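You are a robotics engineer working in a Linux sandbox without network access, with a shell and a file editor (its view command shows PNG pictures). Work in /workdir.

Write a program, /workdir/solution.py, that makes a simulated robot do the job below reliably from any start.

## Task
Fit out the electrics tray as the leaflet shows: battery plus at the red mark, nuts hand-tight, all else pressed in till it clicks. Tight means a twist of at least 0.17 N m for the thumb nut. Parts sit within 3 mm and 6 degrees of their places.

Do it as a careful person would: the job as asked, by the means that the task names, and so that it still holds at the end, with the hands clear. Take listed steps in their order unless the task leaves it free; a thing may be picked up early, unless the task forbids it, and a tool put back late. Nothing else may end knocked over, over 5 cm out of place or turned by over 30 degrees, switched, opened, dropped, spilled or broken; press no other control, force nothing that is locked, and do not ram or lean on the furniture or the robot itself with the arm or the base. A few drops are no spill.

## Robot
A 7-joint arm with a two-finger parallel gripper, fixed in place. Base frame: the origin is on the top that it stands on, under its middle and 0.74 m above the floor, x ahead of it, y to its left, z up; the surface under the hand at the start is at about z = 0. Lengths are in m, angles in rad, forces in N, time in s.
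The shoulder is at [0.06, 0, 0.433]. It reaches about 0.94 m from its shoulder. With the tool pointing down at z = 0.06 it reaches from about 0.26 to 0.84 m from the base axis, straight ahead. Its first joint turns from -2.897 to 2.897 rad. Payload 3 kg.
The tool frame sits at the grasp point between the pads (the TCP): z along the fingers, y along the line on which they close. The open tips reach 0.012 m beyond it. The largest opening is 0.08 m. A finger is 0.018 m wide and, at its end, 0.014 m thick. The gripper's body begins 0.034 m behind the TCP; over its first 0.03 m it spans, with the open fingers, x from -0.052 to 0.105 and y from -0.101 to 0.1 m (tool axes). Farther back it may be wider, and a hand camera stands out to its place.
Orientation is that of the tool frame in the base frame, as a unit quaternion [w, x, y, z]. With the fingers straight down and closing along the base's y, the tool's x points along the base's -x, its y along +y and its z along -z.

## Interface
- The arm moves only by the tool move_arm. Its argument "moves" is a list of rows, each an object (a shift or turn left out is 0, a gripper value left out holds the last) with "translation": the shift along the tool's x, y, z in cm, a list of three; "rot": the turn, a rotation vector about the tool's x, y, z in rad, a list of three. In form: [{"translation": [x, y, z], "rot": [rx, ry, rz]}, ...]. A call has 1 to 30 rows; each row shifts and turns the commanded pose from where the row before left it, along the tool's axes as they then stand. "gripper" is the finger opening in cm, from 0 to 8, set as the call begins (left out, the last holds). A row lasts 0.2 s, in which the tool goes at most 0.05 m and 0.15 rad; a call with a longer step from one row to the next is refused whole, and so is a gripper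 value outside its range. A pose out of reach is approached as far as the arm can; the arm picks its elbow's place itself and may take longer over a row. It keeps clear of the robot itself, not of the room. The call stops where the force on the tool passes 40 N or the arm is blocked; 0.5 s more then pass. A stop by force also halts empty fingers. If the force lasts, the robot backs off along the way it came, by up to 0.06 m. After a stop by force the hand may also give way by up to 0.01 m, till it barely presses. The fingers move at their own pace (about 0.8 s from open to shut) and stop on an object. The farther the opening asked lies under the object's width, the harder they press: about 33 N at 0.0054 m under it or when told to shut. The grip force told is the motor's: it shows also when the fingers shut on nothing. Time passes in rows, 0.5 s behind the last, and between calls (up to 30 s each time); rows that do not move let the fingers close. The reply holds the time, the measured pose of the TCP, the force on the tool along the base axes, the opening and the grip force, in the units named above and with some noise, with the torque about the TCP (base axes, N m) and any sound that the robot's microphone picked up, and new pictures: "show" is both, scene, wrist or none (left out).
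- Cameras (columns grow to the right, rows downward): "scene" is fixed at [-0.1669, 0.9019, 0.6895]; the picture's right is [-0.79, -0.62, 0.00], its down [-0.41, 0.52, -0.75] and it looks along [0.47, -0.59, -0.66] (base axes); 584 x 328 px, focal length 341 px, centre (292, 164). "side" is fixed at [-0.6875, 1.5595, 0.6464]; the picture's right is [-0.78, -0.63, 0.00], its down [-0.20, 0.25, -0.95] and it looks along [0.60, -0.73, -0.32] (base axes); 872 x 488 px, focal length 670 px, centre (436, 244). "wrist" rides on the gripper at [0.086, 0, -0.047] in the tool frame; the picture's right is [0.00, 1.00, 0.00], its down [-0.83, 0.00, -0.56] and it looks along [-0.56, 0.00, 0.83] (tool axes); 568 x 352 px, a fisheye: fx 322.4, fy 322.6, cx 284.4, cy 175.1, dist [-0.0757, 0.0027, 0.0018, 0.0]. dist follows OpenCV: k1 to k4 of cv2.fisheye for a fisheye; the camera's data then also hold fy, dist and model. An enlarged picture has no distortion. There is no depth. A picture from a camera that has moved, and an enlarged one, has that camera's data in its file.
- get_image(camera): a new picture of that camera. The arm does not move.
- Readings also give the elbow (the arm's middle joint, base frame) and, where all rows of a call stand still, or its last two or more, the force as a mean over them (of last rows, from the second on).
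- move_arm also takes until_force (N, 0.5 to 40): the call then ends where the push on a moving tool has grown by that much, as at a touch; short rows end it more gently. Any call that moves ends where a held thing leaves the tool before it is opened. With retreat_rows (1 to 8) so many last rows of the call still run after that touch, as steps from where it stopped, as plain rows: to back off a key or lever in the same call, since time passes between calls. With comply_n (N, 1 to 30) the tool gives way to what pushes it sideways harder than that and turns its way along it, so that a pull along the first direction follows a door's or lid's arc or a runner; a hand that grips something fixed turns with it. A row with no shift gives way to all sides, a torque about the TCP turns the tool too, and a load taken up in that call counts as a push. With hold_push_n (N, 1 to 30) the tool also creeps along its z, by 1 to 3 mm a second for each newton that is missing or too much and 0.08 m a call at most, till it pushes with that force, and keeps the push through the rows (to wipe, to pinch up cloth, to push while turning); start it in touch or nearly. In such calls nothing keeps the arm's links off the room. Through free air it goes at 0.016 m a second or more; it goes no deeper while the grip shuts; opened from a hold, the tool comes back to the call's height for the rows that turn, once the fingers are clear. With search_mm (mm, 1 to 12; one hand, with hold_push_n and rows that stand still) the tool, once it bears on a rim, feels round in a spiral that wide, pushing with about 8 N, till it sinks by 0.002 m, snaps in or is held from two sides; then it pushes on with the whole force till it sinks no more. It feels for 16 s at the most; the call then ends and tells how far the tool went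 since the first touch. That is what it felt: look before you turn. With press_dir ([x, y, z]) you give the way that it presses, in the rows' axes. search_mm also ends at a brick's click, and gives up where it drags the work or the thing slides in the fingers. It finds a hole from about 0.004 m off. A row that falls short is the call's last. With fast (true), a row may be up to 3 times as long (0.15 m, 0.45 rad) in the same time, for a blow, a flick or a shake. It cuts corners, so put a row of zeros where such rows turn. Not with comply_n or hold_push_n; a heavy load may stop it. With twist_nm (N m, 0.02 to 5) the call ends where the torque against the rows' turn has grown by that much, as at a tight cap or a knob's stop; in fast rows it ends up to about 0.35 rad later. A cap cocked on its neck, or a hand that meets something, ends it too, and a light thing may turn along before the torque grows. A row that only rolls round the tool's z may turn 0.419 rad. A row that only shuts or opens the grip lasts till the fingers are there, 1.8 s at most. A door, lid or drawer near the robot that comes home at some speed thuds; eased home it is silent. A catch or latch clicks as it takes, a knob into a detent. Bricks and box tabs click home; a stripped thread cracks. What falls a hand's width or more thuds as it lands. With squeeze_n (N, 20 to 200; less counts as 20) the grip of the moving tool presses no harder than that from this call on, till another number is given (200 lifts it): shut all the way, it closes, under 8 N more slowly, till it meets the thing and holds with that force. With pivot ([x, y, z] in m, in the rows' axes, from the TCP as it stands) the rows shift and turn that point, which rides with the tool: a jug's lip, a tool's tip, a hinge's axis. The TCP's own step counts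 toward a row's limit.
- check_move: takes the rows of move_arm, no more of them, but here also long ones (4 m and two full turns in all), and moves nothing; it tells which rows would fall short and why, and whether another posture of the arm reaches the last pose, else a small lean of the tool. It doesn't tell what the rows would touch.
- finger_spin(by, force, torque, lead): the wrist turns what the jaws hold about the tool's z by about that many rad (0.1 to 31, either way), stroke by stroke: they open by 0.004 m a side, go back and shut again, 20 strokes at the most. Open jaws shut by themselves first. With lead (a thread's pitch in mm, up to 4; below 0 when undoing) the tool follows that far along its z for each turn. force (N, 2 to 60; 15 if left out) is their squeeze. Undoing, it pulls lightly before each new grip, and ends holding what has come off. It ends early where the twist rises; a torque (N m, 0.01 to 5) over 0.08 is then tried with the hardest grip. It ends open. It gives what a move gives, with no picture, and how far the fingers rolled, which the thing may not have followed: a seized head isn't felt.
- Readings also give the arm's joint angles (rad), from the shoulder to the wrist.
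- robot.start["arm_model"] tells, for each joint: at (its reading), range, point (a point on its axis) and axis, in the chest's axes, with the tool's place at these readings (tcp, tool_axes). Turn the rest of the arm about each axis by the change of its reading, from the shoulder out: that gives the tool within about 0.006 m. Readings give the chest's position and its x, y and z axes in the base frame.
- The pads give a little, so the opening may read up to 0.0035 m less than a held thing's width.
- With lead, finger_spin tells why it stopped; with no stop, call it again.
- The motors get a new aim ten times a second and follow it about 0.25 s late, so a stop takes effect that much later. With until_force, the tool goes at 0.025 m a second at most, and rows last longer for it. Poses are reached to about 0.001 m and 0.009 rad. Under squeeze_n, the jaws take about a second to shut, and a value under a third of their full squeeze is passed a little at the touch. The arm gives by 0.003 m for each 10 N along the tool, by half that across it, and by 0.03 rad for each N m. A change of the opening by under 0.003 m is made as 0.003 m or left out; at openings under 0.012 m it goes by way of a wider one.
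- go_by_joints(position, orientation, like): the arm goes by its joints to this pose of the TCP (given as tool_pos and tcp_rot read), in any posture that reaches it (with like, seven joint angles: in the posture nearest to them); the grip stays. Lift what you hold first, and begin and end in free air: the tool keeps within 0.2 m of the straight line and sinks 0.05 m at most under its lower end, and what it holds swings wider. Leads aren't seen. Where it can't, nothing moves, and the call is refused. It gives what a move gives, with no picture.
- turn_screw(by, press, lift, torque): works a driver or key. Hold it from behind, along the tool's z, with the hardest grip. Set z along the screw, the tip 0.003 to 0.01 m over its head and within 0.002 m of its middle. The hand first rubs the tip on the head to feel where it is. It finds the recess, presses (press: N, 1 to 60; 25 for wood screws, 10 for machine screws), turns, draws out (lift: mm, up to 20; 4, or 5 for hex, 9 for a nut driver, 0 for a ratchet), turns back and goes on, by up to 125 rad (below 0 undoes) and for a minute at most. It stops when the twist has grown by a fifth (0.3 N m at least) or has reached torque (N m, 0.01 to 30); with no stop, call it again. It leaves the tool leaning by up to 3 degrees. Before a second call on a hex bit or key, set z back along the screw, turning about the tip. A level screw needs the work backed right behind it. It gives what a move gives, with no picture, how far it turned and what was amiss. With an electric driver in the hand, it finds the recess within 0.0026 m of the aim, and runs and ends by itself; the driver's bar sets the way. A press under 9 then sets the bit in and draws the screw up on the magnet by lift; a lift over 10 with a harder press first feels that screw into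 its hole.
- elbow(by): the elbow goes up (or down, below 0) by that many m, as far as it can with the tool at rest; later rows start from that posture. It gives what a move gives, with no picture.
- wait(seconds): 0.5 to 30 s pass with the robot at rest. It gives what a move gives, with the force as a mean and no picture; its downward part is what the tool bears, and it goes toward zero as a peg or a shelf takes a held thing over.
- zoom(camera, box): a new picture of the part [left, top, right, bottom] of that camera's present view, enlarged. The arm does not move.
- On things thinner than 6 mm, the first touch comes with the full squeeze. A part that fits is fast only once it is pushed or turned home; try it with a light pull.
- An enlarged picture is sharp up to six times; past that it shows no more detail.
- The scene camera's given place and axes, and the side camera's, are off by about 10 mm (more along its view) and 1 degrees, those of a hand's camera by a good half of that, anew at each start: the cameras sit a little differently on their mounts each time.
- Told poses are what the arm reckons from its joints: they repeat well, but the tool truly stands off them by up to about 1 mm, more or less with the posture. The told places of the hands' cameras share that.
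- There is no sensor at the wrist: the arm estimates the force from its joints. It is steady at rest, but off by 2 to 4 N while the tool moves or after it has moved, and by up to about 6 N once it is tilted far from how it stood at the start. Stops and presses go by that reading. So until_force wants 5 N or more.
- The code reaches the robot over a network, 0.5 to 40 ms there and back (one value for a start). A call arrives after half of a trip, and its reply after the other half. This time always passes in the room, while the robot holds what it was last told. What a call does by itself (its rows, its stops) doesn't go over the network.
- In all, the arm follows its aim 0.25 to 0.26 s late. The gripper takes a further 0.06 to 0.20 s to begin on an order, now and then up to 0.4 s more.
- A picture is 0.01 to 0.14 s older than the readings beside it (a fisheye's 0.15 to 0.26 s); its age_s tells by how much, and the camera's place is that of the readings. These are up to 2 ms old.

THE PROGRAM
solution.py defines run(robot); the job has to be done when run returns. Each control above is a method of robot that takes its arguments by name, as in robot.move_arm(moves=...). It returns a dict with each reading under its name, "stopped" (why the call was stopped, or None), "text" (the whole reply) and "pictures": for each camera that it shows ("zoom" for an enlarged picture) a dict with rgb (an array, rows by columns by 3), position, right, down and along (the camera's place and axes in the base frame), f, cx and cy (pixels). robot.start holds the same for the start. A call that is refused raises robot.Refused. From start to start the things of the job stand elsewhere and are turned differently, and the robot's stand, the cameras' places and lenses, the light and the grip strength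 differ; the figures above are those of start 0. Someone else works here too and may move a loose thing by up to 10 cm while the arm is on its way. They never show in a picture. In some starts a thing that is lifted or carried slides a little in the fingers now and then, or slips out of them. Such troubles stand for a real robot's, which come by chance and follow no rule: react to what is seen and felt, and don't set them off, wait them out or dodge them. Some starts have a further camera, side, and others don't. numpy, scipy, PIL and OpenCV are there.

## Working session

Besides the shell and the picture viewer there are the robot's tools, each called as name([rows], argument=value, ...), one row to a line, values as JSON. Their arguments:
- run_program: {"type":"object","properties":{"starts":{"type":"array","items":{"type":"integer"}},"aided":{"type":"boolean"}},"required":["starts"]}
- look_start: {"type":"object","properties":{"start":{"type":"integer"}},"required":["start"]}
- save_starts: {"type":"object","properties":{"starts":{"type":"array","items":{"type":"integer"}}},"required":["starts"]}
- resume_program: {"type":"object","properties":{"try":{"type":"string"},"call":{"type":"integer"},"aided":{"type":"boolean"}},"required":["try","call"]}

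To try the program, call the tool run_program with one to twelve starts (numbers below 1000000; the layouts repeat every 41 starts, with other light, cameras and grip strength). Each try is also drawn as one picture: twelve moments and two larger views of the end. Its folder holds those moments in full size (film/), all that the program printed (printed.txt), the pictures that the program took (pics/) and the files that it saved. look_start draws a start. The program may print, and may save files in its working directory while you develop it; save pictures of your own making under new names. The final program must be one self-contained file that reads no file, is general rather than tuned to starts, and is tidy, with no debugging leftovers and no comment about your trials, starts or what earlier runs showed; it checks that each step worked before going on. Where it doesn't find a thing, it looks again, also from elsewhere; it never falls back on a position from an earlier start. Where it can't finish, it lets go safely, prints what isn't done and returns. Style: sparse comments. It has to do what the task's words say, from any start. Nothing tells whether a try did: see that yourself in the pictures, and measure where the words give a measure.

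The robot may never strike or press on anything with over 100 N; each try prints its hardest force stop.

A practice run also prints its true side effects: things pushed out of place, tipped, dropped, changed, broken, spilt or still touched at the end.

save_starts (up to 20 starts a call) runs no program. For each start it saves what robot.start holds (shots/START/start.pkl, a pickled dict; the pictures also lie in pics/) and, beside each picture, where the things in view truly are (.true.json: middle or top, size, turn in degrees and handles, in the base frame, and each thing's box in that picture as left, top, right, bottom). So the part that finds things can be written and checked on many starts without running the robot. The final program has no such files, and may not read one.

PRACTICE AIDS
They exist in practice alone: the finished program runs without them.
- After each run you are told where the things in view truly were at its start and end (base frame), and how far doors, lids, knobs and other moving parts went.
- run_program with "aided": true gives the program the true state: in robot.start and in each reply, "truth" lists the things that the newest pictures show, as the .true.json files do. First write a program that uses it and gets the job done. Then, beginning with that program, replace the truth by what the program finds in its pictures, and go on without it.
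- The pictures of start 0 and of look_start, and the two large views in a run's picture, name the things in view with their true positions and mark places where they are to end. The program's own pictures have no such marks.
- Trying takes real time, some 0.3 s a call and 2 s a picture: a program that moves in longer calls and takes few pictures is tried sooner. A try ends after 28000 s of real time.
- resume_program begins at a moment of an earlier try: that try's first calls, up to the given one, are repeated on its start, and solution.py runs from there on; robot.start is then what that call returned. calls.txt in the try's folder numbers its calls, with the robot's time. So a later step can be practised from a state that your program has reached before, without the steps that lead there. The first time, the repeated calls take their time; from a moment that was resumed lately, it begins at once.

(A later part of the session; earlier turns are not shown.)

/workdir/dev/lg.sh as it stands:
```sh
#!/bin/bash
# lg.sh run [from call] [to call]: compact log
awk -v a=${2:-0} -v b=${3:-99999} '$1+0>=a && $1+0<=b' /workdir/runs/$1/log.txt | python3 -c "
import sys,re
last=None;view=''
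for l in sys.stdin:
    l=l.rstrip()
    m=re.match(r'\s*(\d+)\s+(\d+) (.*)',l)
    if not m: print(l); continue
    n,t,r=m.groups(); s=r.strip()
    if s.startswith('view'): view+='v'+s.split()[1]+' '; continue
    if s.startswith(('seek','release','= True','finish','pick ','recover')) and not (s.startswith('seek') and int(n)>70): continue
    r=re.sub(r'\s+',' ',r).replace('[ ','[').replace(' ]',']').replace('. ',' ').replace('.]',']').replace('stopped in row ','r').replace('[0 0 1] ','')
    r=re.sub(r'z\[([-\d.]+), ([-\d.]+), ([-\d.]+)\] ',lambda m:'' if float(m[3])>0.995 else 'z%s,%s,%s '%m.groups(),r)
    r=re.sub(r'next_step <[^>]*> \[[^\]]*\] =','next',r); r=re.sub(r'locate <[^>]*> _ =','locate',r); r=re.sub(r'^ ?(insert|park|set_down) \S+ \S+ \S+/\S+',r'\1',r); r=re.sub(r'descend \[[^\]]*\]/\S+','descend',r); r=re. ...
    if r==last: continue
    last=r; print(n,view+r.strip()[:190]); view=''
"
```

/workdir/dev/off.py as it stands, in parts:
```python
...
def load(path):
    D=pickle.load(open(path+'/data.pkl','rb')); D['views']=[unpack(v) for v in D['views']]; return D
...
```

```bash
cd /workdir; for s in 50 47 52 53 73; do echo == $s; grep -E '\. fing' runs/040_start$s/log.txt | sed -E 's/F \[[^]]*\]//; s/fingers rolled: //; s/stopped: the twist at the wrist rose to the torque asked for/TORQ/' | awk '{$1=$1};1' | cut -c1-150 | awk '{printf "%s | ", substr($0, index($0,"fing")+5)} END{print ""}'; done
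```

```text
== 50
[-115.5 66.4 136.8] w38.2 ['14.992', 'strokes: 6'] | [ 23.2 66.2 135.8] w38.0 ['14.992', 'strokes: 7'] | [-114.8 66. 133.2] w38.2 ['14.992', 'strokes: 7'] | [ 24.9 66.8 133.5] w38.0 ['14.992', 'strokes: 6'] | [-115.4 65.6 133.6] w38.0 ['13.317', 'strokes: 7', 'TORQ'] | [ 24.7 65.8 135.2] w38.0 ['10.926', 'strokes: 8'] | [-114.8 67. 135.5] w37.2 ['13.788', 'strokes: 6'] | [ 24.6 65.6 136.2] w38.0 ['14.992', 'strokes: 6'] | [-115.5 67.2 134.8] w37.2 ['13.963', 'strokes: 7'] | [ 25.6 65.3 136. ] w38.0 ['11.833', 'strokes: 6', 'TORQ'] | [-114.1 66.6 136.4] w38.0 ['14.992', 'strokes: 7'] | [ 24.5 66.9 135.9] w38.0 ['14.992', 'strokes: 6'] | [-115.9 65.7 135.7] w38.0 ['4.555', 'strokes: 4', 'TORQ'] | [ 24.8 66.3 136.2] w38.0 ['13.648', 'strokes: 9'] | [-115. 66. 134.7] w38.0 ['12.322', 'strokes: 6'] | [ 25. 66.2 135.9] w37.7 ['3.526', 'strokes: 5', 'TORQ'] | 
== 47
[-115.7 68. 136.1] w38.1 ['14.992', 'strokes: 6'] | [ 25.2 67.6 137.1] w38.1 ['14.992', 'strokes: 6'] | [-115.3 68.4 134.6] w38.1 ['14.992', 'strokes: 7'] | [ 25.7 67.8 134.8] w38.1 ['14.992', 'strokes: 6'] | [-114.3 67.9 134.7] w37.8 ['8.622', 'strokes: 5', 'TORQ'] | [ 24.8 67.4 136.2] w38.1 ['14.992', 'strokes: 6'] | [-115.1 68.5 136.1] w38.1 ['14.992', 'strokes: 6'] | [ 25.5 68.4 136. ] w37.8 ['14.661', 'strokes: 6'] | [-115.3 67.5 136.3] w37.8 ['14.992', 'strokes: 6'] | [ 24.7 68.5 136.7] w37.8 ['8.151', 'strokes: 5', 'TORQ'] | [-115.4 67.9 136.3] w37.8 ['3.718', 'strokes: 4', 'TORQ'] | [ 25. 68.3 137.6] w37.8 ['14.137', 'strokes: 6'] | [-115.1 67.7 134.8] w38.1 ['14.992', 'strokes: 7'] | [ 24.8 67.4 135.1] w37.8 ['14.992', 'strokes: 7'] | [-114.1 67.9 135.4] w38.1 ['13.788', 'strokes: 5'] | [ 25.3 67.7 135.7] w37.8 ['14.992', 'strokes: 6'] | 
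== 52
[-115.8 68.3 136.2] w38.1 ['14.992', 'strokes: 6'] | [ 24.6 67.8 136.1] w37.9 ['14.992', 'strokes: 7'] | [-115.8 67.8 134.8] w38.1 ['14.992', 'strokes: 7'] | [ 23.9 67.5 134.2] w38.1 ['14.992', 'strokes: 6'] | [-116.2 68.1 135.1] w37.7 ['10.472', 'strokes: 6', 'TORQ'] | [ 24.4 68. 135.2] w37.7 ['8.011', 'strokes: 5', 'TORQ'] | [-116.3 67.9 135.7] w37.7 ['5.725', 'strokes: 6', 'TORQ'] | 
== 53
[-115.8 66.4 137.5] w38.1 ['14.992', 'strokes: 6'] | [ 24.5 66.8 135.7] w38.2 ['14.992', 'strokes: 6'] | [-116. 67.1 134.8] w38.1 ['14.992', 'strokes: 7'] | [ 24. 66.9 134.2] w38.1 ['14.992', 'strokes: 6'] | [-116.1 66.6 135.5] w37.4 ['12.985', 'strokes: 8', 'TORQ'] | [ 24.5 67. 135. ] w37.6 ['7.871', 'strokes: 5', 'TORQ'] | [-115.6 67.1 135.8] w37.6 ['14.992', 'strokes: 6'] | [ 26.3 67.4 135. ] w37.9 ['14.992', 'strokes: 7'] | [-115.9 66.9 135.9] w37.4 ['8.639', 'strokes: 7', 'TORQ'] | [ 24.5 66.8 135.2] w37.9 ['14.992', 'strokes: 6'] | [-115.5 67.6 135.6] w37.6 ['11.17', 'strokes: 8'] | [ 25.2 66.5 135.6] w38.1 ['14.992', 'strokes: 7'] | [-116. 67.5 135.6] w37.4 ['6.842', 'strokes: 5', 'TORQ'] | [ 24.6 66.1 136. ] w37.6 ['3.246', 'strokes: 4', 'TORQ'] | [-115.9 66.8 137.1] w37.5 ['12.95', 'strokes: 7', 'TORQ'] | 
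== 73
[-115.4 66.4 137.6] w38.2 ['14.992', 'strokes: 6'] | [ 24.5 66.7 136.1] w38.2 ['14.992', 'strokes: 7'] | [-115.2 66.2 133.8] w38.2 ['14.992', 'strokes: 7'] | [ 24.3 66.2 134.1] w37.1 ['14.992', 'strokes: 6'] | [-115.5 66.7 133.5] w38.0 ['11.537', 'strokes: 7', 'TORQ'] | [ 24. 66.6 134.6] w38.3 ['12.374', 'strokes: 10', 'TORQ'] | [-115.8 66.3 136.2] w37.6 ['11.118', 'strokes: 8', 'TORQ'] | 
```

```bash
cd /workdir; for r in runs/*; do if [ -f $r/log.txt ] && grep -q '\. fing' $r/log.txt; then echo $r $(grep '\. fing' $r/log.txt | awk '{printf "%s ",$1}'); fi; done; grep -l finger_spin runs/*/calls.txt | tr '\n' ' '
```

```text
runs/037_start21 194 206 217 229 240 252 264 273 282 291 299 311
runs/040_start41 1186 1199 1212 1222 1232 1241 1252 1264 1276 1285 1295 1307 1319 1331 1340 1352
runs/040_start46 978 991 1003 1012 1024 1036 1048 1057 1069 1078 1090
runs/040_start47 1216 1225 1234 1247 1259 1268 1277 1286 1298 1310 1322 1332 1342 1351 1363 1375
runs/040_start50 1144 1156 1165 1175 1184 1193 1202 1212 1224 1236 1245 1254 1266 1277 1289 1298
runs/040_start52 1454 1464 1474 1484 1495 1507 1518
runs/040_start53 1357 1370 1380 1392 1404 1416 1428 1440 1449 1461 1473 1485 1497 1507 1516
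runs/040_start73 914 927 938 947 956 968 977
runs/018_start3/calls.txt runs/037_start21/calls.txt runs/040_start41/calls.txt runs/040_start46/calls.txt runs/040_start47/calls.txt runs/040_start50/calls.txt runs/040_start52/calls.txt runs/040_start53/calls.txt runs/040_start73/calls.txt 
```

```bash
cd /workdir; F='descend.* = -?[01]\.|sighted.* True|move \[.*UF.\]$|free_spot|^[0-9]+ (insert|park|set_down)|in_hand'; dev/lg.sh 040_start63 | grep -v -E "$F" | awk '/cover/{f=1} f' | head -50 | cut -c1-220
```

```text
584 ###### [fuse cover -58]
584 inspect <fuse cover [361.6 -58 19.4]>
597 v78 v79 locate ([362.1 -58.1 19.7] z-0.13,-0.01,-0.99 0.94 free)
597 next (12.5 fuse cover P=[314.2 -51.5 36.2]/y-187,t40 floor w60 SKEW)
610 ending <fuse cover None> 34.39 [fuse cover -58] = (10.5 floor )
622 inspect <fuse cover [-19.8 -160.2 66]>
630 v83 v84 locate ([-20.2 -162 65.7] z-0.0,1.0,-0.0 0.69 free)
634 v85 locate ([-20.2 -162.1 65.6] z-0.01,1.0,-0.0 0.72 free)
634 next (4.8 fuse cover P=[-20.1 -158.3 122.6]/y-89,t-45 floor w34 )
655 next (0.6 fuse cover P=[-100.3 -199.6 17.7]/y0,t0 Seat-58^0 w34 )
674 drive = 17.48
685 drive = 18.61
686 move [-58.6 -46.2 61.9] F [-0.7 1.9 6.6] w33.3 ['the tool went since the first touch: [0.0023, -0.002, -0.0002]']
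698 drive = 18.19
709 drive = 18.74
710 move [-60.2 -46.3 61.6] F [2.6 1.9 6.1] w33.3 ['the tool went since the first touch: [0.0026, -0.0009, -0.0001]']
720 drive = 18.33
731 drive = 18.67
732 move [-55 -50.4 61.5] F [2.7 -0.3 6.7] w33.3 ['the tool went since the first touch: [-0.0016, -0.0021, -0.0001]']
733 = False
733 ending <fuse cover None> 34.19 [fuse cover -58] = (0.7 Seat-58^0 )
742 drive = 18.28
750 drive = 18.66
751 move [-59.4 -44.2 61.5] F [1.3 1.9 4.4] w33.3 ['the tool went since the first touch: [0.0023, -0.0013, 0.0]']
761 drive = 18.15
771 drive = 19.06
772 move [-59.4 -42.9 61.6] F [1.7 2.5 7.4] w33.3 ['the tool went since the first touch: [0.0015, -0.002, -0.0001]']
782 drive = 19.10
792 drive = 19.08
793 move [-56.4 -46.6 61.7] F [1.9 -1.2 6.8] w33.3 ['the tool went since the first touch: [-0.002, -0.0022, -0.0001]']
794 = False
794 ending <fuse cover None> 37.32 [fuse cover -58] = (4.5 Seat-58^0 )
802 drive = 18.83
811 drive = 19.07
812 move [-58.9 -46.7 61.4] F [-0.6 3.1 7.1] w33.3 ['the tool went since the first touch: [0.0024, -0.0011, -0.0001]']
822 drive = 18.35
833 drive = 18.69
834 move [-57 -49.4 61.1] F [1.7 -0.4 7.5] w33.3 ['the tool went since the first touch: [-0.0018, -0.0017, 0.0]']
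844 drive = 18.57
854 drive = 18.80
855 move [-59 -48 61.3] F [-1.2 3.3 5.8] w33.3 ['the tool went since the first touch: [0.0024, -0.0015, 0.0]']
856 = False
856 ending <fuse cover None> 34.15 None = (6.3 floor )
867 next (1.3 fuse cover P=[-85.6 -205.5 20.2]/y-22,t0 Seat-58^0 w34 )
888 drive = 18.84
897 drive = 18.76
898 move [-43.7 -46.1 64.4] F [2.1 2.2 6.9] w33.3 ['the tool went since the first touch: [0.0018, -0.0024, 0.0]']
907 drive = 18.97
915 drive = 18.89
916 move [-45.9 -47 64.6] F [0.9 1.8 4.5] w33.3 ['the tool went since the first touch: [0.0022, -0.002, 0.0]']
```

```bash
cd /workdir; dev/lg.sh 040_start63 575 690 | cut -c1-220; cat dev/sv.py | head -30
```

```text
578 v75 sighted True ([-107.7 -48 34.5] 0.92 R) ERR[-0.2 -1.3 0.5] tilt 0/2 moved 0.3
578 review _
584 v76 v77 sighted 30 A fuse True ([-8 -47.9 34.5] 0.80 R) ERR[-0.9 -1.3 0.5] tilt 0/1 moved 0.1
584 sighted 20 A fuse True ([-28 -48.1 34.5] 0.77 R) ERR[0.3 -1.4 0.5] tilt 0/1 moved 0.1
584 sighted 10 A fuse True ([-47.7 -48 34.5] 0.91 R) ERR[0.4 -1.4 0.5] tilt 0/0 moved 0.5
584 sighted 15 A fuse True ([-67.7 -48.1 34.5] 0.85 R) ERR[0.2 -1.4 0.5] tilt 0/0 moved 0.5
584 sighted 10 A fuse True ([-87.9 -47.9 34.5] 0.89 R) ERR[-0.2 -1.2 0.5] tilt 0/1 moved 0.5
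584 sighted 5 A fuse True ([-108 -48.1 34.5] 0.81 R) ERR[-0.5 -1.4 0.5] tilt 0/2 moved 0.2
584 ###### [fuse cover -58]
584 inspect <fuse cover [361.6 -58 19.4]>
597 v78 v79 locate ([362.1 -58.1 19.7] z-0.13,-0.01,-0.99 0.94 free)
597 next (12.5 fuse cover P=[314.2 -51.5 36.2]/y-187,t40 floor w60 SKEW)
602 v80 sighted fuse cover True ([361.9 -58.1 19.7] z-0.13,-0.01,-0.99 0.99 R) moved 0.3
605 descend 14.00 = -0.13
610 v81 in_hand 0.96 shift [0.4 -2 1.2] turn [0.1 0.2 -0.2] w33.6
610 ending <fuse cover None> 34.39 [fuse cover -58] = (10.5 floor )
610 set_down [fuse cover -58]
610 free_spot <fuse cover None> [-11.5 0 66]/y0,t-90 34.39 [315.5 -51.5 69.4] [fuse cover -58] = [-20 -171.5 66]/y89,t-90
615 v82 in_hand 0.73 shift [-0.5 1.5 -0.2] turn [0 -1.3 0.5] w33.6
618 move [-20.7 -169.9 118.9] F [1 -2.6 2.5] w33.6 ['r3: UF']
619 move [-20.5 -170.1 118.9] F [0.5 -2.9 2.7] w33.6 ['r3: UF']
622 inspect <fuse cover [-19.8 -160.2 66]>
630 v83 v84 locate ([-20.2 -162 65.7] z-0.0,1.0,-0.0 0.69 free)
634 v85 locate ([-20.2 -162.1 65.6] z-0.01,1.0,-0.0 0.72 free)
634 next (4.8 fuse cover P=[-20.1 -158.3 122.6]/y-89,t-45 floor w34 )
638 v86 sighted fuse cover True None
641 descend 14.00 = -0.37
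644 set_down [fuse cover -58]
644 free_spot <fuse cover None> [0 0 0]/y0,t180 34.00 [-19.5 -158.5 155.7] [fuse cover -58] = [-100 -200 0]/y0,t180
648 v87 in_hand 0.78 shift [-2 -1.4 -0.7] turn [-0.6 0.3 -0.5] w33.6
651 move [-154.8 -201.3 17] F [0.7 0.7 0.2] w33.6 ['r5: UF']
652 move [-154.9 -201.2 17] F [0.8 1 0.3] w33.6 ['r3: UF']
655 next (0.6 fuse cover P=[-100.3 -199.6 17.7]/y0,t0 Seat-58^0 w34 )
660 v88 sighted fuse cover True ([-98.6 -200.7 11.6] 0.85 R) moved 2.6
663 descend 14.00 = 1.30
666 insert [fuse cover -58]
670 v89 in_hand 0.74 shift [-0 -1 0.3] turn [-0.3 0.1 -0] w33.3
673 move [-58 -48.9 61.8] F [-0.1 0 0.5] w33.3 ['r7: UF']
674 move [-57.9 -48.8 61.8] F [-0.3 0.3 0] w33.3 ['r3: UF']
674 drive = 17.48
678 v90 in_hand 0.85 shift [-0.3 -0.5 -1] turn [0.1 -0 -0.2] w33.3
684 move [-57.7 -49.1 62] F [-1.2 0 1.3] w33.3 ['r4: UF']
685 move [-57.8 -49.1 62] F [-0.7 -0.2 0.1] w33.3 ['r3: UF']
685 drive = 18.61
686 move [-58.6 -46.2 61.9] F [-0.7 1.9 6.6] w33.3 ['the tool went since the first touch: [0.0023, -0.002, -0.0002]']
690 v91 in_hand 0.86 shift [0.6 0.1 0.2] turn [0.2 -0 0.1] w33.3
# sv.py run ids... : contact sheet of spy views with overlays
from dims import *
KINDS={k.name:k for k in STOCK}
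def spy(run):
    D=pickle.load(open(glob.glob('/workdir/runs/%s/spy.pkl'%run)[0],'rb')); return D
def getview(D,i):
    d,m=D['views'][i]; v=unpack(d); v.blockers=Boxes(*d['blockers']); v.meta=m; return v
if __name__=='__main__':
    D=spy(sys.argv[1]); ims=[]; size=int(os.environ.get('SZ',480)); ov=int(os.environ.get('OV',1))
    for a in sys.argv[2:]:
        i,*rest=a.split(':'); v=getview(D,int(i)); m=v.meta; shapes=[]
        if m.get('find'): shapes.append((KINDS[m['find'][0]].shape,m['find'][1]))
        if 'G2' in m: shapes.append((KINDS[m['held'][0]].shape,m['tool']@inv(m['G2'])))
        if ov>1: shapes.append((BENCH,np.eye(4)))
        if not ov: shapes=[]
        if rest:
            r=list(map(float,rest[0].split(',')))
            c=np.array(r[:3]) if len(r)>1 else carry(shapes[0][1],[(0,0,9)])[0] if shapes else m['tool'][:3,3]
            img=crop(v,c,r[-1],size,shapes)
        else:
            k=size/max(v.rgb.shape[:2]); img=cv2.resize(v.rgb,None,fx=k,fy=k,interpolation=cv2.INTER_AREA)
            for s,T in shapes: draw(img,v,s,T,k=k)
            img=np.pad(img,((0,size-img.shape[0]),(0,size-img.shape[1]),(0,0)))
        cv2.putText(img,a,(5,18),0,0.6,(255,255,0),2); ims.append(img)
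    n=int(os.environ.get('COLS',3)); ims+= [ims[0]*0]*(-len(ims)%n)
    save('a',np.vstack([np.hstack(ims[i:i+n]) for i in range(0,len(ims),n)]))
```

```bash
cd /workdir/dev; export OMP_NUM_THREADS=1 OPENBLAS_NUM_THREADS=1; OV=0 python3 sv.py 040_start63 78 79 83 84 88 89
```

```text
(no output)
```

View /workdir/viz/a.png

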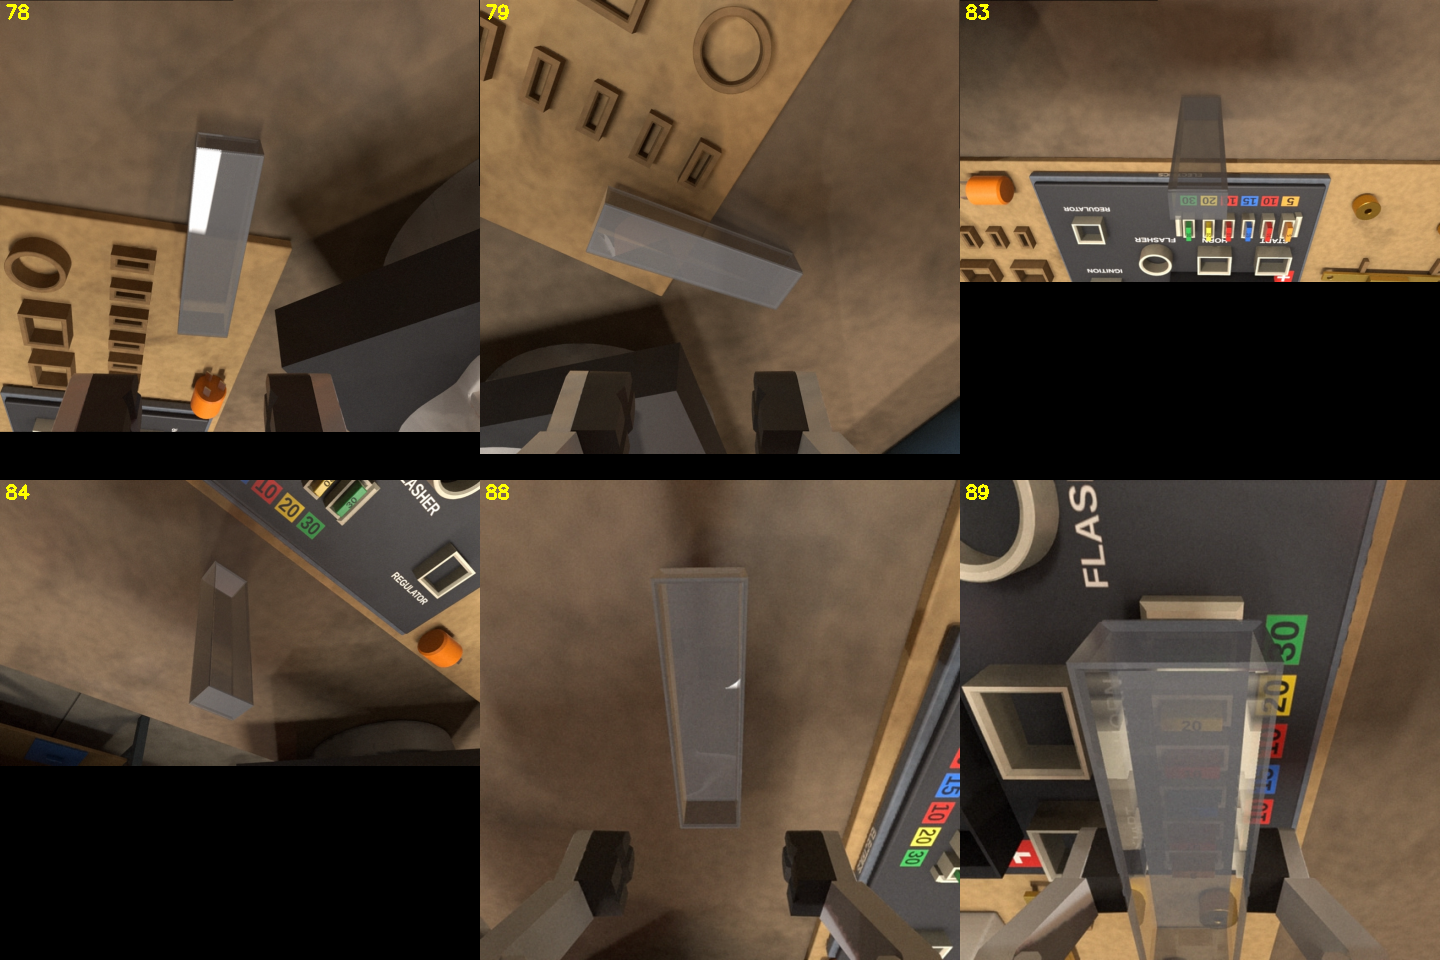

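```bash
cd /workdir; cat src/45_parts.py src/47_search.py
```

```text
# ---------------------------------------------------------------- the parts

def fuse_shape(shape):
    shape.box(4.6, 19, (7, 19))
    for y in (-4.7, 4.7):
        shape.box(0.8, 5.5, (0, 7), 0, y, toned=False, weight=1.5)
    return shape


def relay_shape(shape):
    shape.box(30, 24, (11, 38), fillet=0.6)
    for x, y in grid((-8, 8), (-7, 7)):
        shape.box(6.3, 0.8, (0, 11), x, y, toned=False, weight=0.7)
    return shape.strokes((-9, 0, 38), (9, 0, 38), EYE[1], UP, 8, 45)


def flasher_shape(shape):
    shape.turned([(28.2, 11), (28.2, 40), (24.2, 42)])
    for x, y in grid((-5.3, 5.3), (-7, 7)):
        shape.box(6, 0.8, (0, 11), x, y, toned=False)
    return shape


def regulator_shape(shape):
    shape.box(22, 22, (0, 14), fillet=0.6).box(41.5, 41.5, (14, 26.6), toned=False, faces=False)
    for x in steps(20, 6.65):
        first, inner = len(shape.p), abs(x) < 19
        shape.box(2.1, 41.5, (26.6, 37.8), x, toned=False, weight=0.35 if inner else 0.8, faces=False)
        shape.kind[first:] = shape.MARK if inner else shape.CREASE
    return shape


def ignition_shape(shape):
    return shape.box(51.8, 22.2, (14, 54), fillet=1.5).box(30, 14, (0, 14), toned=False, fillet=0.6)


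def battery_shape(shape):
    shape.box(113, 38, (0, 85), fillet=1.5)
    for x in (-40, 40):
        shape.ring(16, 85.5, x, -9, weight=2).turned([(8, 85.5), (8, 93)], x, -9)
    shape.face(rot(2, around(6))[:, :, 0] * 6.2 + (-40, -9, 85.5), UP, 2000, False)
    return shape


def bar_shape(shape):
    shape.box(158, 14, (0, 4)).box(48, 14, (4, 12))
    for x, (z, facing) in itertools.product((-70, 70), ((0, -1), (4, 1))):
        shape.ring(7.5, z, x, 0, facing, weight=2)
    return shape


def nut_shape(shape):
    return shape.turned([(24.5, 0), (24.5, 15)]).ring(7, 15).ring(7, 0, facing=-1)


def cap_shape(shape):
    shape.circle(7.8, 10, 0, 0, (1, 0), (1, 0), shape.MARK, False)
    return shape.turned([(15.6, 0), (15.6, 13.7), (13.6, 15)]).ring(9, 0, facing=-1, weight=2)


def cover_shape(shape):
    return shape.box(132, 34, (0, 22.6))


def sphere_points(n):
    z, a = 1 - (2 * np.arange(n) + 1) / n, np.arange(n) * PI * (3 - np.sqrt(5))
    return rot(2, a) @ rot(1, np.arccos(z))


class Kind:
    """A sort of part. Its fold tells how many turns about its z axis look alike; 0 is round."""

    def __init__(self, name, colour, build, boxes, fold=2, sides=(0, PI / 2), accent='grey'):
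        self.name, self.colour, self.accent, self.boxes, self.fold = name, colour, accent, boxes, fold
        self.corners = boxes.corners()
        self.centre = boxes.T[0, :3, 3]
        self.core = boxes.h[0]
        self.round = len(boxes.h) >= 4
        if self.round:
            self.core = self.core[[0, 0, 2]]
            rings = boxes.T[::4, 2, 3, None] + np.outer(boxes.h[::4, 2], (-1, 1))
            self.corners = np.concatenate([rot(2, around(24))[:, :, 0] * r + UP * z
                                           for r, zs in zip(boxes.h[::4, 0], rings) for z in zs])
        self.top = self.centre[2] + self.core[2]
        self.radius = norm(self.corners - self.centre).max()
        self.slack = np.clip(self.radius / 8, 2, 4)
        girth = 0.8 * np.sort(boxes.h[0])[1]
        self.shape = build(Shape(np.clip(self.radius / 9, 2, 4), girth))
        self.rough = build(Shape(np.clip(self.radius / 3.2, 4, 12), girth))
        self.rests = np.array([EYE, rot(0, PI)] + [rot(0, PI / 2) @ rot(2, side) for side in sides])
        turns = around(4 * int(1.2 * self.radius / self.slack + 1))
        self.rolls = turns[:len(turns) // fold if fold else 1]
        self.resting = np.concatenate([rot(2, self.rolls if i < 2 else turns) @ R for i, R in enumerate(self.rests)])
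        self.heights = -self.lowest(self.placed(self.resting, np.zeros(3)))

    def leaning(self):
        rolls = around(24)[:24 // self.fold if self.fold else 1]
        return (sphere_points(150)[:, None] @ rot(2, rolls)).reshape(-1, 3, 3)

    def placed(self, R, middle):
        return pose(middle - R @ self.centre, R)

    def middle(self, T):
        return carry(T, [self.centre])[..., 0, :]

    def lowest(self, T):
        return carry(T, self.corners)[..., 2].min(-1)


FUSE_BOXES = Boxes.block(5, 19, (7, 19)) + Boxes.block(1, 15, (0, 7))
FUSES = {amps: Kind('%d A fuse' % amps, colour, fuse_shape, FUSE_BOXES)
         for amps, colour in ((5, 'orange'), (10, 'red'), (15, 'blue'), (20, 'yellow'), (30, 'green'))}
RELAY = Kind('relay', 'black', relay_shape, Boxes.block(30, 24, (11, 38)) + Boxes.block(23, 1, (0, 11), 0, -7)
             + Boxes.block(23, 1, (0, 11), 0, 7))
FLASHER = Kind('flasher', 'orange', flasher_shape, Boxes.drum(28, (11, 42)) + Boxes.drum(19, (0, 11)),
               sides=around(8)[:4])
REGULATOR = Kind('regulator', 'grey', regulator_shape, Boxes.block(42, 42, (14, 38)) + Boxes.block(22, 22, (0, 14)))
IGNITION = Kind('ignition unit', 'blue', ignition_shape, Boxes.block(52, 22, (14, 54)) + Boxes.block(30, 14, (0, 14)))
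BATTERY = Kind('battery', 'grey', battery_shape, Boxes.block(113, 38, (0, 85)) + Boxes.block(8, 8, (85, 94), -40, -9)
               + Boxes.block(8, 8, (85, 94), 40, -9), 1, around(4), 'red')
BAR = Kind('bar', 'brass', bar_shape, Boxes.block(48, 14, (0, 12)) + Boxes.block(158, 14, (0, 4)), sides=[0])
NUT = Kind('thumb nut', 'brass', nut_shape, Boxes.drum(24.5, (0, 15)), 0, [0])
RED_CAP, BLACK_CAP = (Kind(name + ' cap', colour, cap_shape, Boxes.drum(16, (0, 15)), 0, [0])
                      for name, colour in (('red', 'red'), ('black', 'black')))
COVER = Kind('fuse cover', 'grey', cover_shape, Boxes.block(132, 34, (0, 23)), sides=[0])


# ---------------------------------------------------------------- finding parts in pictures

TABLE = (-530, 530, -260, 232)
PRINTED = sum([Boxes.block(w + 3, d + 3, (24, 26), x, y) for x, y, w, d in LABELS], Boxes())


class Find:
    """A pose of a part, and how well the pictures bear it out."""

    def __init__(self, kind, T, patches, resting):
        if kind is NUT and T[2, 2] < 0:
            T = T @ pose(2 * kind.centre, rot(0, PI))
        self.kind, self.T, self.resting = kind, T, resting
        good, due = support(kind.shape, patches, T)
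        self.share = good / max(due, 0.25 * kind.radius * len(patches), 3 * kind.radius)
        self.hidden = due < 4 * kind.radius
        sunk = -min(clearance(kind.boxes, T, NESTS)[0, 0], clearance(kind.boxes, T, GROUND).min())
        afloat = clearance(kind.boxes, T, GROUND + patches[0].blockers).min()
        self.score = ((good - 0.45 * due + 0.03 * due * resting * (1 + 0.7 * T[2, 2])) / kind.radius
                      - max(sunk - 1.5, 0) - np.clip(0.3 * (afloat - 1.5), 0, 1.2))


def ground_level(points, things=Boxes()):
    """The height of the floor, or of a broad and level thing on it, under each point."""
    broad = (things.T[:, 2, 2] > 0.99) & (things.h.min(1) > 11) & (things.h[:, 0] > 50) & (things.T[:, 2, 3] < 80)
    floors = GROUND + Boxes(things.T[broad], things.h[broad])
    inside = (abs(floors.local(points)) <= floors.h)[..., :2].all(-1)
    return (inside * (floors.T[:, 2, 3] + floors.h[:, 2])).max(-1)


def level_with(kind, T):
    """T turned onto the nearest face that the part can rest on, and the angle that this takes."""
    ups = kind.rests[:, 2]
    if kind.round:
        ups = np.array([UP, -UP, unit(T[2, :3] * (1, 1, 0))])
    else:
        ups = np.r_[ups, -ups]
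    up = T[:3, :3] @ ups[(ups @ T[2, :3]).argmax()]
    angle = angle_between(up, UP)
    return moved(T, np.r_[0, 0, 0, unit(np.cross(up, UP)) * angle], kind.centre), angle


def refine(kind, patches, T, resting, reach=None, rise=0.5):
    reach = reach or 1.2 * kind.slack
    turn = reach / kind.radius
    spread = [reach, reach, rise, 1e-5, 1e-5, turn] if resting else [reach] * 3 + [2 * turn] * 3
    for reaches in ((reach, 0.7 * reach), (max(0.45 * reach, 1), 0.9, 0.7)):
        T = fit(kind.shape, patches, T, spread, reaches, kind.centre)
    return Find(kind, T, patches, resting)


def settle(kind, patches, T, reach=None):
    """The best pose near T: free, or at rest on a face."""
    free = refine(kind, patches, T, False, reach)
    flat, angle = level_with(kind, free.T)
    if angle > 0.2:
        return free
    low, level = kind.lowest(flat), ground_level(kind.middle(flat), patches[0].blockers)
    flat = shifted(flat, UP * (level - low) * (abs(level - low) < 2.5))
    return max(free, refine(kind, patches, flat, True, 1.5), key=lambda find: find.score)


def patches_round(kind, views, centre, radius, blockers):
    probes = centre + grid((-1, 1), (-1, 1), [0]) * min(radius, 15)
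    blockers = blockers.near(centre, radius + 90)
    views = [view for view in views if view.holds(view.project(probes)).sum() > 2]
    return [Patch(view, centre, radius + 6, kind.colour, 0.3 + kind.radius / 250, blockers, kind.accent) for view in views]


def colour_votes(kind, views, points, ignored):
    """How much of the part's colour the views show round each point."""
    total, count = np.zeros(points.shape[:-1]), np.zeros(points.shape[:-1])
    for view in views:
        k = min(1, norm(view.middle - view.eye) / view.f)
        uv = view.project(points)
        if not view.holds(uv).any():
            continue
        small = cv2.resize(view.rgb, None, fx=k, fy=k, interpolation=cv2.INTER_AREA) * view.gains
        valid = cv2.resize(view.valid, small.shape[1::-1], interpolation=cv2.INTER_NEAREST)
        for corners in carry(inv(view.T), (ignored + view.blockers).corners()).reshape(-1, 8, 3):
            if corners[:, 2].min() > 5:
                cv2.fillConvexPoly(valid, cv2.convexHull((view.pixel(corners) * k).astype(np.int32)), 0)
        maps = np.dstack([belief(tone(small, kind.colour.replace('black', 'grey'))) * valid, valid]).astype(np.float32)
        maps = cv2.GaussianBlur(maps, (0, 0), 0.45 * np.sort(kind.boxes.h[0])[1])
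        votes = np.array([sample(maps, layer) for layer in (uv + 0.5) * k - 0.5]) * view.holds(uv)[..., None]
        total += votes[..., 0]
        count += votes[..., 1]
    return total / (count + 0.25)


def best_few(kind, patches, rotations, middles, count):
    """The best-supported combinations of a rotation and a place for the part's middle."""
    centre = middles.mean(0)
    poses = kind.placed(rotations[0], centre + rotations[1][:, None] * UP)
    scores = sum(patch.sweep(kind.rough, poses, middles - centre, kind.slack) for patch in patches)
    where, tops = scores.argmax(1), scores.max(1)
    poses = shifted(poses, middles[where] - centre)
    probes = carry(poses, [kind.centre - UP * kind.radius, kind.centre + UP * kind.radius])
    across = poses[:, :3, 0] * (kind.fold > 0)
    chosen = []
    while len(chosen) < count and tops.max() > 0:
        i = tops.argmax()
        chosen.append(poses[i])
        aligned = across @ across[i] if kind.fold == 1 else abs(across @ across[i])
        tops[(norm(probes - probes[i]).max(1) < 0.55 * kind.radius) & (aligned >= 0.85 * aligned[i])] = 0
    return chosen


def best_of(kind, finds, known):
    finds = [find for find in finds if find and clearance(kind.boxes, find.T, known).min() > -3]
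    return max(finds, key=lambda find: find.score, default=None)


def search_among(kind, views, places, middles, known, sure=0.75):
    """The best pose of a part that rests on one of the places or leans with its middle at one of the middles."""
    centre = places.mean(0) + UP * kind.heights.mean()
    patches = patches_round(kind, views, centre, norm(places - places.mean(0)).max() + kind.radius, FITTINGS + known)
    if not patches:
        return None
    finds = [refine(kind, patches, T, True) for lift in ((0, 6.5) if kind is BAR else (0,))
             for T in best_few(kind, patches, (kind.resting, kind.heights), places + UP * lift, 4)]
    best = best_of(kind, finds, known)
    best = best and best_of(kind, [best, settle(kind, patches, best.T)], known)
    if not best or best.share < sure:
        rotations = kind.leaning()
        leaning = best_few(kind, patches, (rotations, np.zeros(len(rotations))), middles, 5)
        best = best_of(kind, [best] + [settle(kind, patches, T) for T in leaning], known)
    return best


def floor_of(region, step, things=Boxes()):
    X, Y = np.meshgrid(np.arange(*region[:2], step), np.arange(*region[2:], step))
    return np.dstack([X, Y, ground_level(np.dstack([X, Y, 0 * X]), things)])


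def search_near(kind, views, centre, reach, known, sure=0.75):
    offsets = steps(reach, kind.slack)
    places = centre + grid(offsets, offsets, [0])
    places[:, 2] = ground_level(places, known)
    return search_among(kind, views, places, centre + grid(*[steps(1, 1) * 1.5 * kind.slack] * 3), known, sure)


def search_by_colour(kind, views, region, known):
    floor = floor_of(region, kind.slack, known)
    levels = np.arange(kind.heights.min(), kind.heights.max() + 8, 1.5 * kind.slack)
    ignored = known + (Boxes(GROUND.T[2], GROUND.h[2] + (0, 0, 14)) if kind.colour not in HUES else PRINTED)
    votes = colour_votes(kind, views, floor + UP * levels[:, None, None, None], ignored)
    peaks = votes.max(0)
    count, labels = cv2.connectedComponents((peaks > 0.3).astype(np.uint8))
    best = None
    for mask in sorted((labels == i for i in range(1, count)), key=lambda mask: -np.sort(peaks[mask])[-12:].sum())[:6]:
        mask = mask & (peaks > 0.6 * peaks[mask].max())
        places = floor[cv2.dilate(mask.astype(np.uint8), np.ones((3, 3), np.uint8)) > 0]
        k, n = np.unravel_index(np.argsort(-votes[:, mask].ravel())[:60], (len(levels), mask.sum()))
        best = best_of(kind, [best, search_among(kind, views, places, floor[mask][n] + UP * levels[k, None], known)], known)
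        if best and best.share > 0.8:
            break
    return best


def search_by_outline(kind, views, region, known):
    """Tries resting poses all over the region, whatever the colours."""
    floor = floor_of(region, 1.3 * kind.slack, known)
    tops = []
    for strip in np.array_split(floor, floor.shape[0] // 28 + 1):
        for tile in np.array_split(strip, floor.shape[1] // 28 + 1, 1):
            places = tile.reshape(-1, 3)
            places = places[known.distance(places + UP * kind.heights.min()).min(1) > kind.core.min()]
            centre = tile.mean((0, 1))
            patches = patches_round(kind, views, centre, np.ptp(tile[..., :2], axis=(0, 1)).max() * 0.7 + kind.radius, Boxes())
            if len(places) and patches:
                poses = kind.placed(kind.resting, centre + kind.heights[:, None] * UP)
                scores = sum(patch.sweep(kind.rough, poses, places - centre, kind.slack) for patch in patches)
                i, j = np.unravel_index(scores.argmax(), scores.shape)
                tops.append((scores[i, j] / np.sqrt(len(patches)), kind.middle(poses[i]) + places[j] - centre))
    tops.sort(key=lambda top: -top[0])
    return best_of(kind, [search_near(kind, views, middle, 2 * kind.slack, known) for _, middle in tops[:4]], known)


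def search(kind, views, region, known):
    """The best pose of a part of this kind in the region, or None."""
    best = search_by_colour(kind, views, region, known)
    if not best or best.share < 0.62:
        best = best_of(kind, [best, search_by_outline(kind, views, region, known)], known)
    return best
```

```bash
cd /workdir; python3 - <<'E'
import json,glob,collections
res=collections.defaultdict(dict)
for s in range(41):
    for f in glob.glob('shots/%d/pics/*.true.json'%s):
        d=json.load(open(f))
        ts=d if isinstance(d,list) else d.get('things',d)
        for t in ts:
            if t['name'] in('fuse cover','hold-down bar','scooter battery'): res[t['name']][s]=(t.get('tilt'),round(t['centre'][2]*1000))
for k,v in res.items(): print(k,v)
E
```

```text
scooter battery {0: (0, 56), 1: (0, 56), 2: (0, 56), 3: (0, 56), 4: (0, 56), 5: (0, 56), 6: (0, 56), 7: (0, 56), 8: (0, 56), 9: (0, 56), 10: (0, 56), 11: (0, 56), 12: (0, 56), 13: (0, 56), 14: (0, 56), 15: (0, 56), 16: (0, 56), 17: (0, 56), 18: (0, 56), 19: (0, 56), 20: (0, 56), 21: (0, 56), 22: (0, 56), 23: (0, 56), 24: (0, 56), 25: (0, 56), 26: (0, 56), 27: (0, 56), 28: (0, 56), 29: (0, 56), 30: (0, 56), 31: (0, 56), 32: (0, 56), 33: (0, 56), 34: (0, 56), 35: (0, 56), 36: (0, 56), 37: (0, 56), 38: (0, 56), 39: (0, 56), 40: (0, 56)}
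hold-down bar {0: (0, 15), 1: (0, 15), 2: (0, 22), 3: (0, 22), 4: (0, 22), 5: (0, 22), 6: (0, 22), 7: (0, 22), 8: (0, 15), 9: (0, 22), 10: (0, 22), 11: (0, 15), 12: (0, 22), 13: (0, 22), 14: (0, 22), 15: (7, 16), 16: (0, 22), 17: (0, 22), 18: (0, 22), 19: (0, 22), 20: (0, 22), 21: (0, 22), 22: (0, 22), 23: (0, 22), 24: (0, 22), 25: (0, 22), 26: (8, 20), 27: (0, 15), 28: (0, 15), 29: (0, 22), 30: (0, 22), 31: (0, 22), 32: (0, 22), 33: (0, 15), 34: (0, 22), 35: (0, 22), 36: (8, 20), 37: (0, 22), 38: (0, 22), 39: (0, 22), 40: (90, 16)}
fuse cover {0: (0, 21), 14: (0, 21), 30: (0, 21)}
```

```bash
cd /workdir; F='descend.* = -?[01]\.|move \[.*UF.\]$|^[0-9]+ (insert|park|set_down)'; dev/lg.sh 040_start77 | grep -v -E "$F" | awk '/###### .bar/{f=1} f' | head -48 | cut -c1-200; echo; dev/lg.sh 040_start45 | grep -v -E "$F" | awk '/###### .fuse cover/{f=1} f' | head -40 | cut -c1-250
```

```text
1027 ###### [bar -45]
1027 inspect <bar [-326.6 50 19.9]>
1037 v130 v131 locate ([-327.8 50 19.5] z-0.14,-0.03,0.99 0.86 free) ERR[0.2 0 -0.5] tilt 8/8
1037 next (1.2 bar P=[-334.1 49 29.1]/y-171,t7 Seat-45^0 w14 )
1041 v132 sighted bar True ([-327.9 49.6 19.5] z-0.14,-0.03,0.99 0.93 R) ERR[0.1 -0.4 -0.5] tilt 8/8 moved 0.5
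1049 go_b [-300.8 75 118.9] F [-1.2 -1 0.7] w0.0 ['stopped: the held thing left the tool']
1049 !insert Trouble the arm was stopped on its way
1049 hunt <bar None>
1060 v133 v134 seek bar ([-303.1 87.1 15.7] z-0.15,0.99,0.0 0.81 R) 1s
1060 next (8.5 bar P=[-303.1 87.1 21.4]/y-171,t0 floor w12 )
1064 v135 sighted bar True ([-303.4 86.7 15.7] z-0.15,0.99,0.0 0.86 R) ERR[-0.4 -0.3 -0.3] tilt 89/90 moved 0.5
1074 free_spot <bar None> [0 6 7]/y0,t90 12.00 [-302.4 86.7 56.5] [bar -45] = [-137.7 -194.5 7]/y-22,t90
1078 v136 in_hand 0.89 shift [-0.2 -0.5 -0.1] turn [-0.8 0.3 -0.2] w11.7 ERR[-1.8 1.1 -0.5] tilt 90/90
1084 next (10.0 bar P=[-139.6 -200.1 12.7]/y-22,t0 floor w12 )
1088 v137 sighted bar True ([-138.5 -199.6 7] z-0.39,-0.92,0.0 0.91 R) ERR[-0.5 0.4 0] tilt 89/90 moved 1.6
1096 free_spot <bar None> [0 6 7]/y0,t90 12.00 [-138.3 -199.8 47.9] [bar -45] = [-117.7 -225.5 7]/y-157,t90
1099 v138 in_hand 0.85 shift [0.2 1 0.2] turn [-1.1 -0.7 -0.1] w11.7 ERR[-1.9 -0 -0.1] tilt 91/90
1106 next (11.5 bar P=[-120.2 -220.3 12.7]/y-157,t0 floor w12 )
1110 v139 sighted bar True ([-118.5 -218.5 7] z-0.39,0.92,-0.0 0.90 R) ERR[0.5 1.5 0] tilt 90/90 moved 2.6
1117 free_spot <bar None> [0 6 7]/y0,t90 12.00 [-118.7 -219.1 47.5] [bar -45] = [-117.7 -225.5 7]/y-157,t90
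1120 v140 in_hand 0.72 shift [-0.6 0.3 -0.8] turn [-0.3 -2.8 0.1] w10.9 ERR[-1 0.3 11.7] tilt 90/90
1127 inspect <bar [-120.6 -220 7]>
1139 v141 v142 locate ([-119.5 -219.8 9] z-0.38,0.92,-0.03 0.84 free) ERR[-0.5 0.2 2] tilt 91/90
1139 next (13.1 bar P=[-119.6 -219.6 15.1]/y-157,t1 floor w12 )
1143 v143 sighted bar True ([-118.4 -219 9] z-0.38,0.92,-0.03 0.86 R) ERR[0.6 1 2] tilt 91/90 moved 1.4
1149 free_spot <bar None> [0 6 7]/y0,t90 12.00 [-118.4 -220.4 51.8] [bar -45] = [-117.7 -225.5 7]/y-157,t90
1152 v144 in_hand 0.79 shift [0.2 0.8 0.2] turn [-0.5 1.5 -0.1] w11.3 ERR[1.2 1.3 1.2] tilt 90/89
1159 next (14.5 bar P=[-119.7 -220.3 12.7]/y-157,t0 floor w12 )
1163 v145 sighted bar True ([-121.1 -220.3 7] z-0.38,0.92,0.0 0.90 R) ERR[-0.1 0.7 0] tilt 89/90 moved 1.5
1171 free_spot <bar None> [0 6 7]/y0,t90 12.00 [-120.6 -220.6 45.6] [bar -45] = [-117.7 -225.5 7]/y-157,t90
1174 v146 in_hand 0.88 shift [-0.6 1.4 -0.7] turn [-1 0.8 -0.3] w11.7 ERR[-0.4 -0.2 -0.3] tilt 91/90
1181 next (16.0 bar P=[-120 -220 12.7]/y-157,t0 floor w12 )
1185 v147 sighted bar True ([-120.1 -218.8 7] z-0.38,0.92,0.0 0.90 R) ERR[-0.1 1.2 -0] tilt 89/90 moved 1.3
1194 free_spot <bar None> [0 6 7]/y0,t90 12.00 [-119.5 -218.9 47] [bar -45] = [-117.7 -225.5 7]/y-157,t90
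1197 v148 in_hand 0.86 shift [-0.3 1.5 -0.4] turn [-0.7 -0.3 -0.1] w11.7 ERR[-0.7 -0.6 -0.3] tilt 90/90
1203 next (17.5 bar P=[-119.7 -220.5 12.7]/y-157,t0 floor w12 )
1207 v149 sighted bar True ([-119.9 -218.9 7] z-0.39,0.92,-0.0 0.87 R) ERR[0.1 1.1 -0] tilt 90/90 moved 2.2
1211 move [-121 -218.5 12.6] F [-1.3 1.2 1.5] w11.7 ['r1: the force on the tool passed its limit at 40 N (the readings are from after the stop)']
1213 free_spot <bar None> [0 6 7]/y0,t90 12.00 [-120.8 -218.3 46.3] [bar -45] = [-117.7 -225.5 7]/y-157,t90
1216 v150 in_hand 0.65 shift [0.3 -0.8 6.4] turn [-0.2 -3.7 -0.9] w13.3 ERR[-0.6 -0.1 12.6] tilt 90/90
1223 inspect <bar [-120.8 -219.4 7]>
1235 v151 v152 locate ([-120.4 -218.8 9.1] z-0.39,0.92,-0.01 0.85 free) ERR[-0.4 0.2 2.1] tilt 90/90
1235 next (19.0 bar P=[-120.4 -218.7 14.8]/y-157,t0 floor w12 )
1239 v153 sighted bar True ([-119.7 -218.2 9.1] z-0.39,0.92,-0.01 0.84 R) ERR[0.3 0.8 2.1] tilt 90/90 moved 0.9
1248 free_spot <bar None> [0 6 7]/y0,t90 12.00 [-120.3 -217.4 48.5] [bar -45] = [-117.7 -225.5 7]/y-157,t90
1251 v154 in_hand 0.84 shift [0.3 0.9 0.4] turn [-0.8 0.2 -0] w11.3 ERR[0.8 1.2 1.6] tilt 90/89
1258 next (20.5 bar P=[-119.9 -219.7 12.7]/y-157,t0 floor w12 )
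1262 v155 sighted bar True ([-120.8 -218.7 7] z-0.39,0.92,0.0 0.86 R) ERR[0.2 1.3 0] tilt 89/90 moved 1.6

654 ###### [fuse cover -58]
654 next (18.5 fuse cover P=[385.3 -54.7 29.4]/y-267,t52 push[-86.4 -3.9 0] ) (12s cpu)
654 inspect <fuse cover [296.3 -68.2 20.5]>
666 v83 v84 locate ([296.3 -68.3 20.5] 0.89 free)
666 next (19.1 fuse cover P=[385.2 -54.6 28.8]/y-267,t52 push[-86.4 -4 0] ) (22s cpu)
666 push (19.1 fuse cover P=[385.2 -54.6 28.8]/y-267,t52 push[-86.4 -4 0] )
676 inspect <fuse cover [212.4 -72.2 20.5]>
686 v85 v86 locate ([220.4 -76.9 20.5] 0.88 free)
686 next (8.7 fuse cover P=[162.1 -79.8 32.9]/y-176,t45 floor w34 )
692 v87 sighted fuse cover True ([220.4 -77.2 20.5] 0.96 R) moved 0.4
701 free_spot <fuse cover None> [0 0 0]/y0,t180 34.00 [138.5 -80.8 56] [fuse cover -58] = [-100 -200 0]/y0,t180
701 !set_down Trouble there is no clear way to a place
701 ending <fuse cover None> 34.00 [fuse cover -58] = (5.8 Seat-58^0 )
701 !insert Trouble there is no clear way to a place
701 ending <fuse cover None> 34.00 [fuse cover -58] = (6.5 floor )
701 free_spot <fuse cover None> [0 0 0]/y0,t180 34.00 [138.5 -80.8 56] [fuse cover -58] = [-100 -200 0]/y22,t180
701 !set_down Trouble there is no clear way to a place
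701 ending <fuse cover None> 34.00 [fuse cover -58] = (6.5 floor )
701 free_spot <fuse cover None> [0 0 0]/y0,t180 34.00 [138.5 -80.8 56] [fuse cover -58] = [-100 -200 0]/y-22,t180
701 !set_down Trouble there is no clear way to a place
701 ending <fuse cover None> 34.00 [fuse cover -58] = (6.5 floor )
701 free_spot <fuse cover None> [0 0 0]/y0,t180 34.00 [138.5 -80.8 56] [fuse cover -58] = [-100 -200 0]/y45,t180
701 !set_down Trouble there is no clear way to a place
701 ending <fuse cover None> 34.00 [fuse cover -58] = (6.5 floor )
701 free_spot <fuse cover None> [0 0 0]/y0,t180 34.00 [138.5 -80.8 56] [fuse cover -58] = [-100 -200 0]/y67,t180
701 !set_down Trouble there is no clear way to a place
701 ending <fuse cover None> 34.00 [fuse cover -58] = (6.5 floor )
701 free_spot <fuse cover None> [0 0 0]/y0,t180 34.00 [138.5 -80.8 56] [fuse cover -58] = [-100 -200 0]/y-247,t180
701 !set_down Trouble there is no clear way to a place
701 ending <fuse cover None> 34.00 [fuse cover -58] = (6.5 floor )
701 free_spot <fuse cover None> [0 0 0]/y0,t180 34.00 [138.5 -80.8 56] [fuse cover -58] = [-160 -200 0]/y22,t180
701 !set_down Trouble there is no clear way to a place
701 ending <fuse cover None> 34.00 [fuse cover -58] = (6.5 floor )
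701 free_spot <fuse cover None> [0 0 0]/y0,t180 34.00 [138.5 -80.8 56] [fuse cover -58] = [-160 -200 0]/y-22,t180
701 !set_down Trouble there is no clear way to a place
701 ending <fuse cover None> 34.00 [fuse cover -58] = (6.5 floor )
701 free_spot <fuse cover None> [0 0 0]/y0,t180 34.00 [138.5 -80.8 56] [fuse cover -58] = [-100 -200 0]/y90,t180
701 !set_down Trouble there is no clear way to a place
701 ending <fuse cover None> 34.00 [fuse cover -58] = (6.5 floor )
701 free_spot <fuse cover None> [0 0 0]/y0,t180 34.00 [138.5 -80.8 56] [fuse cover -58] = [-160 -200 0]/y45,t180
```

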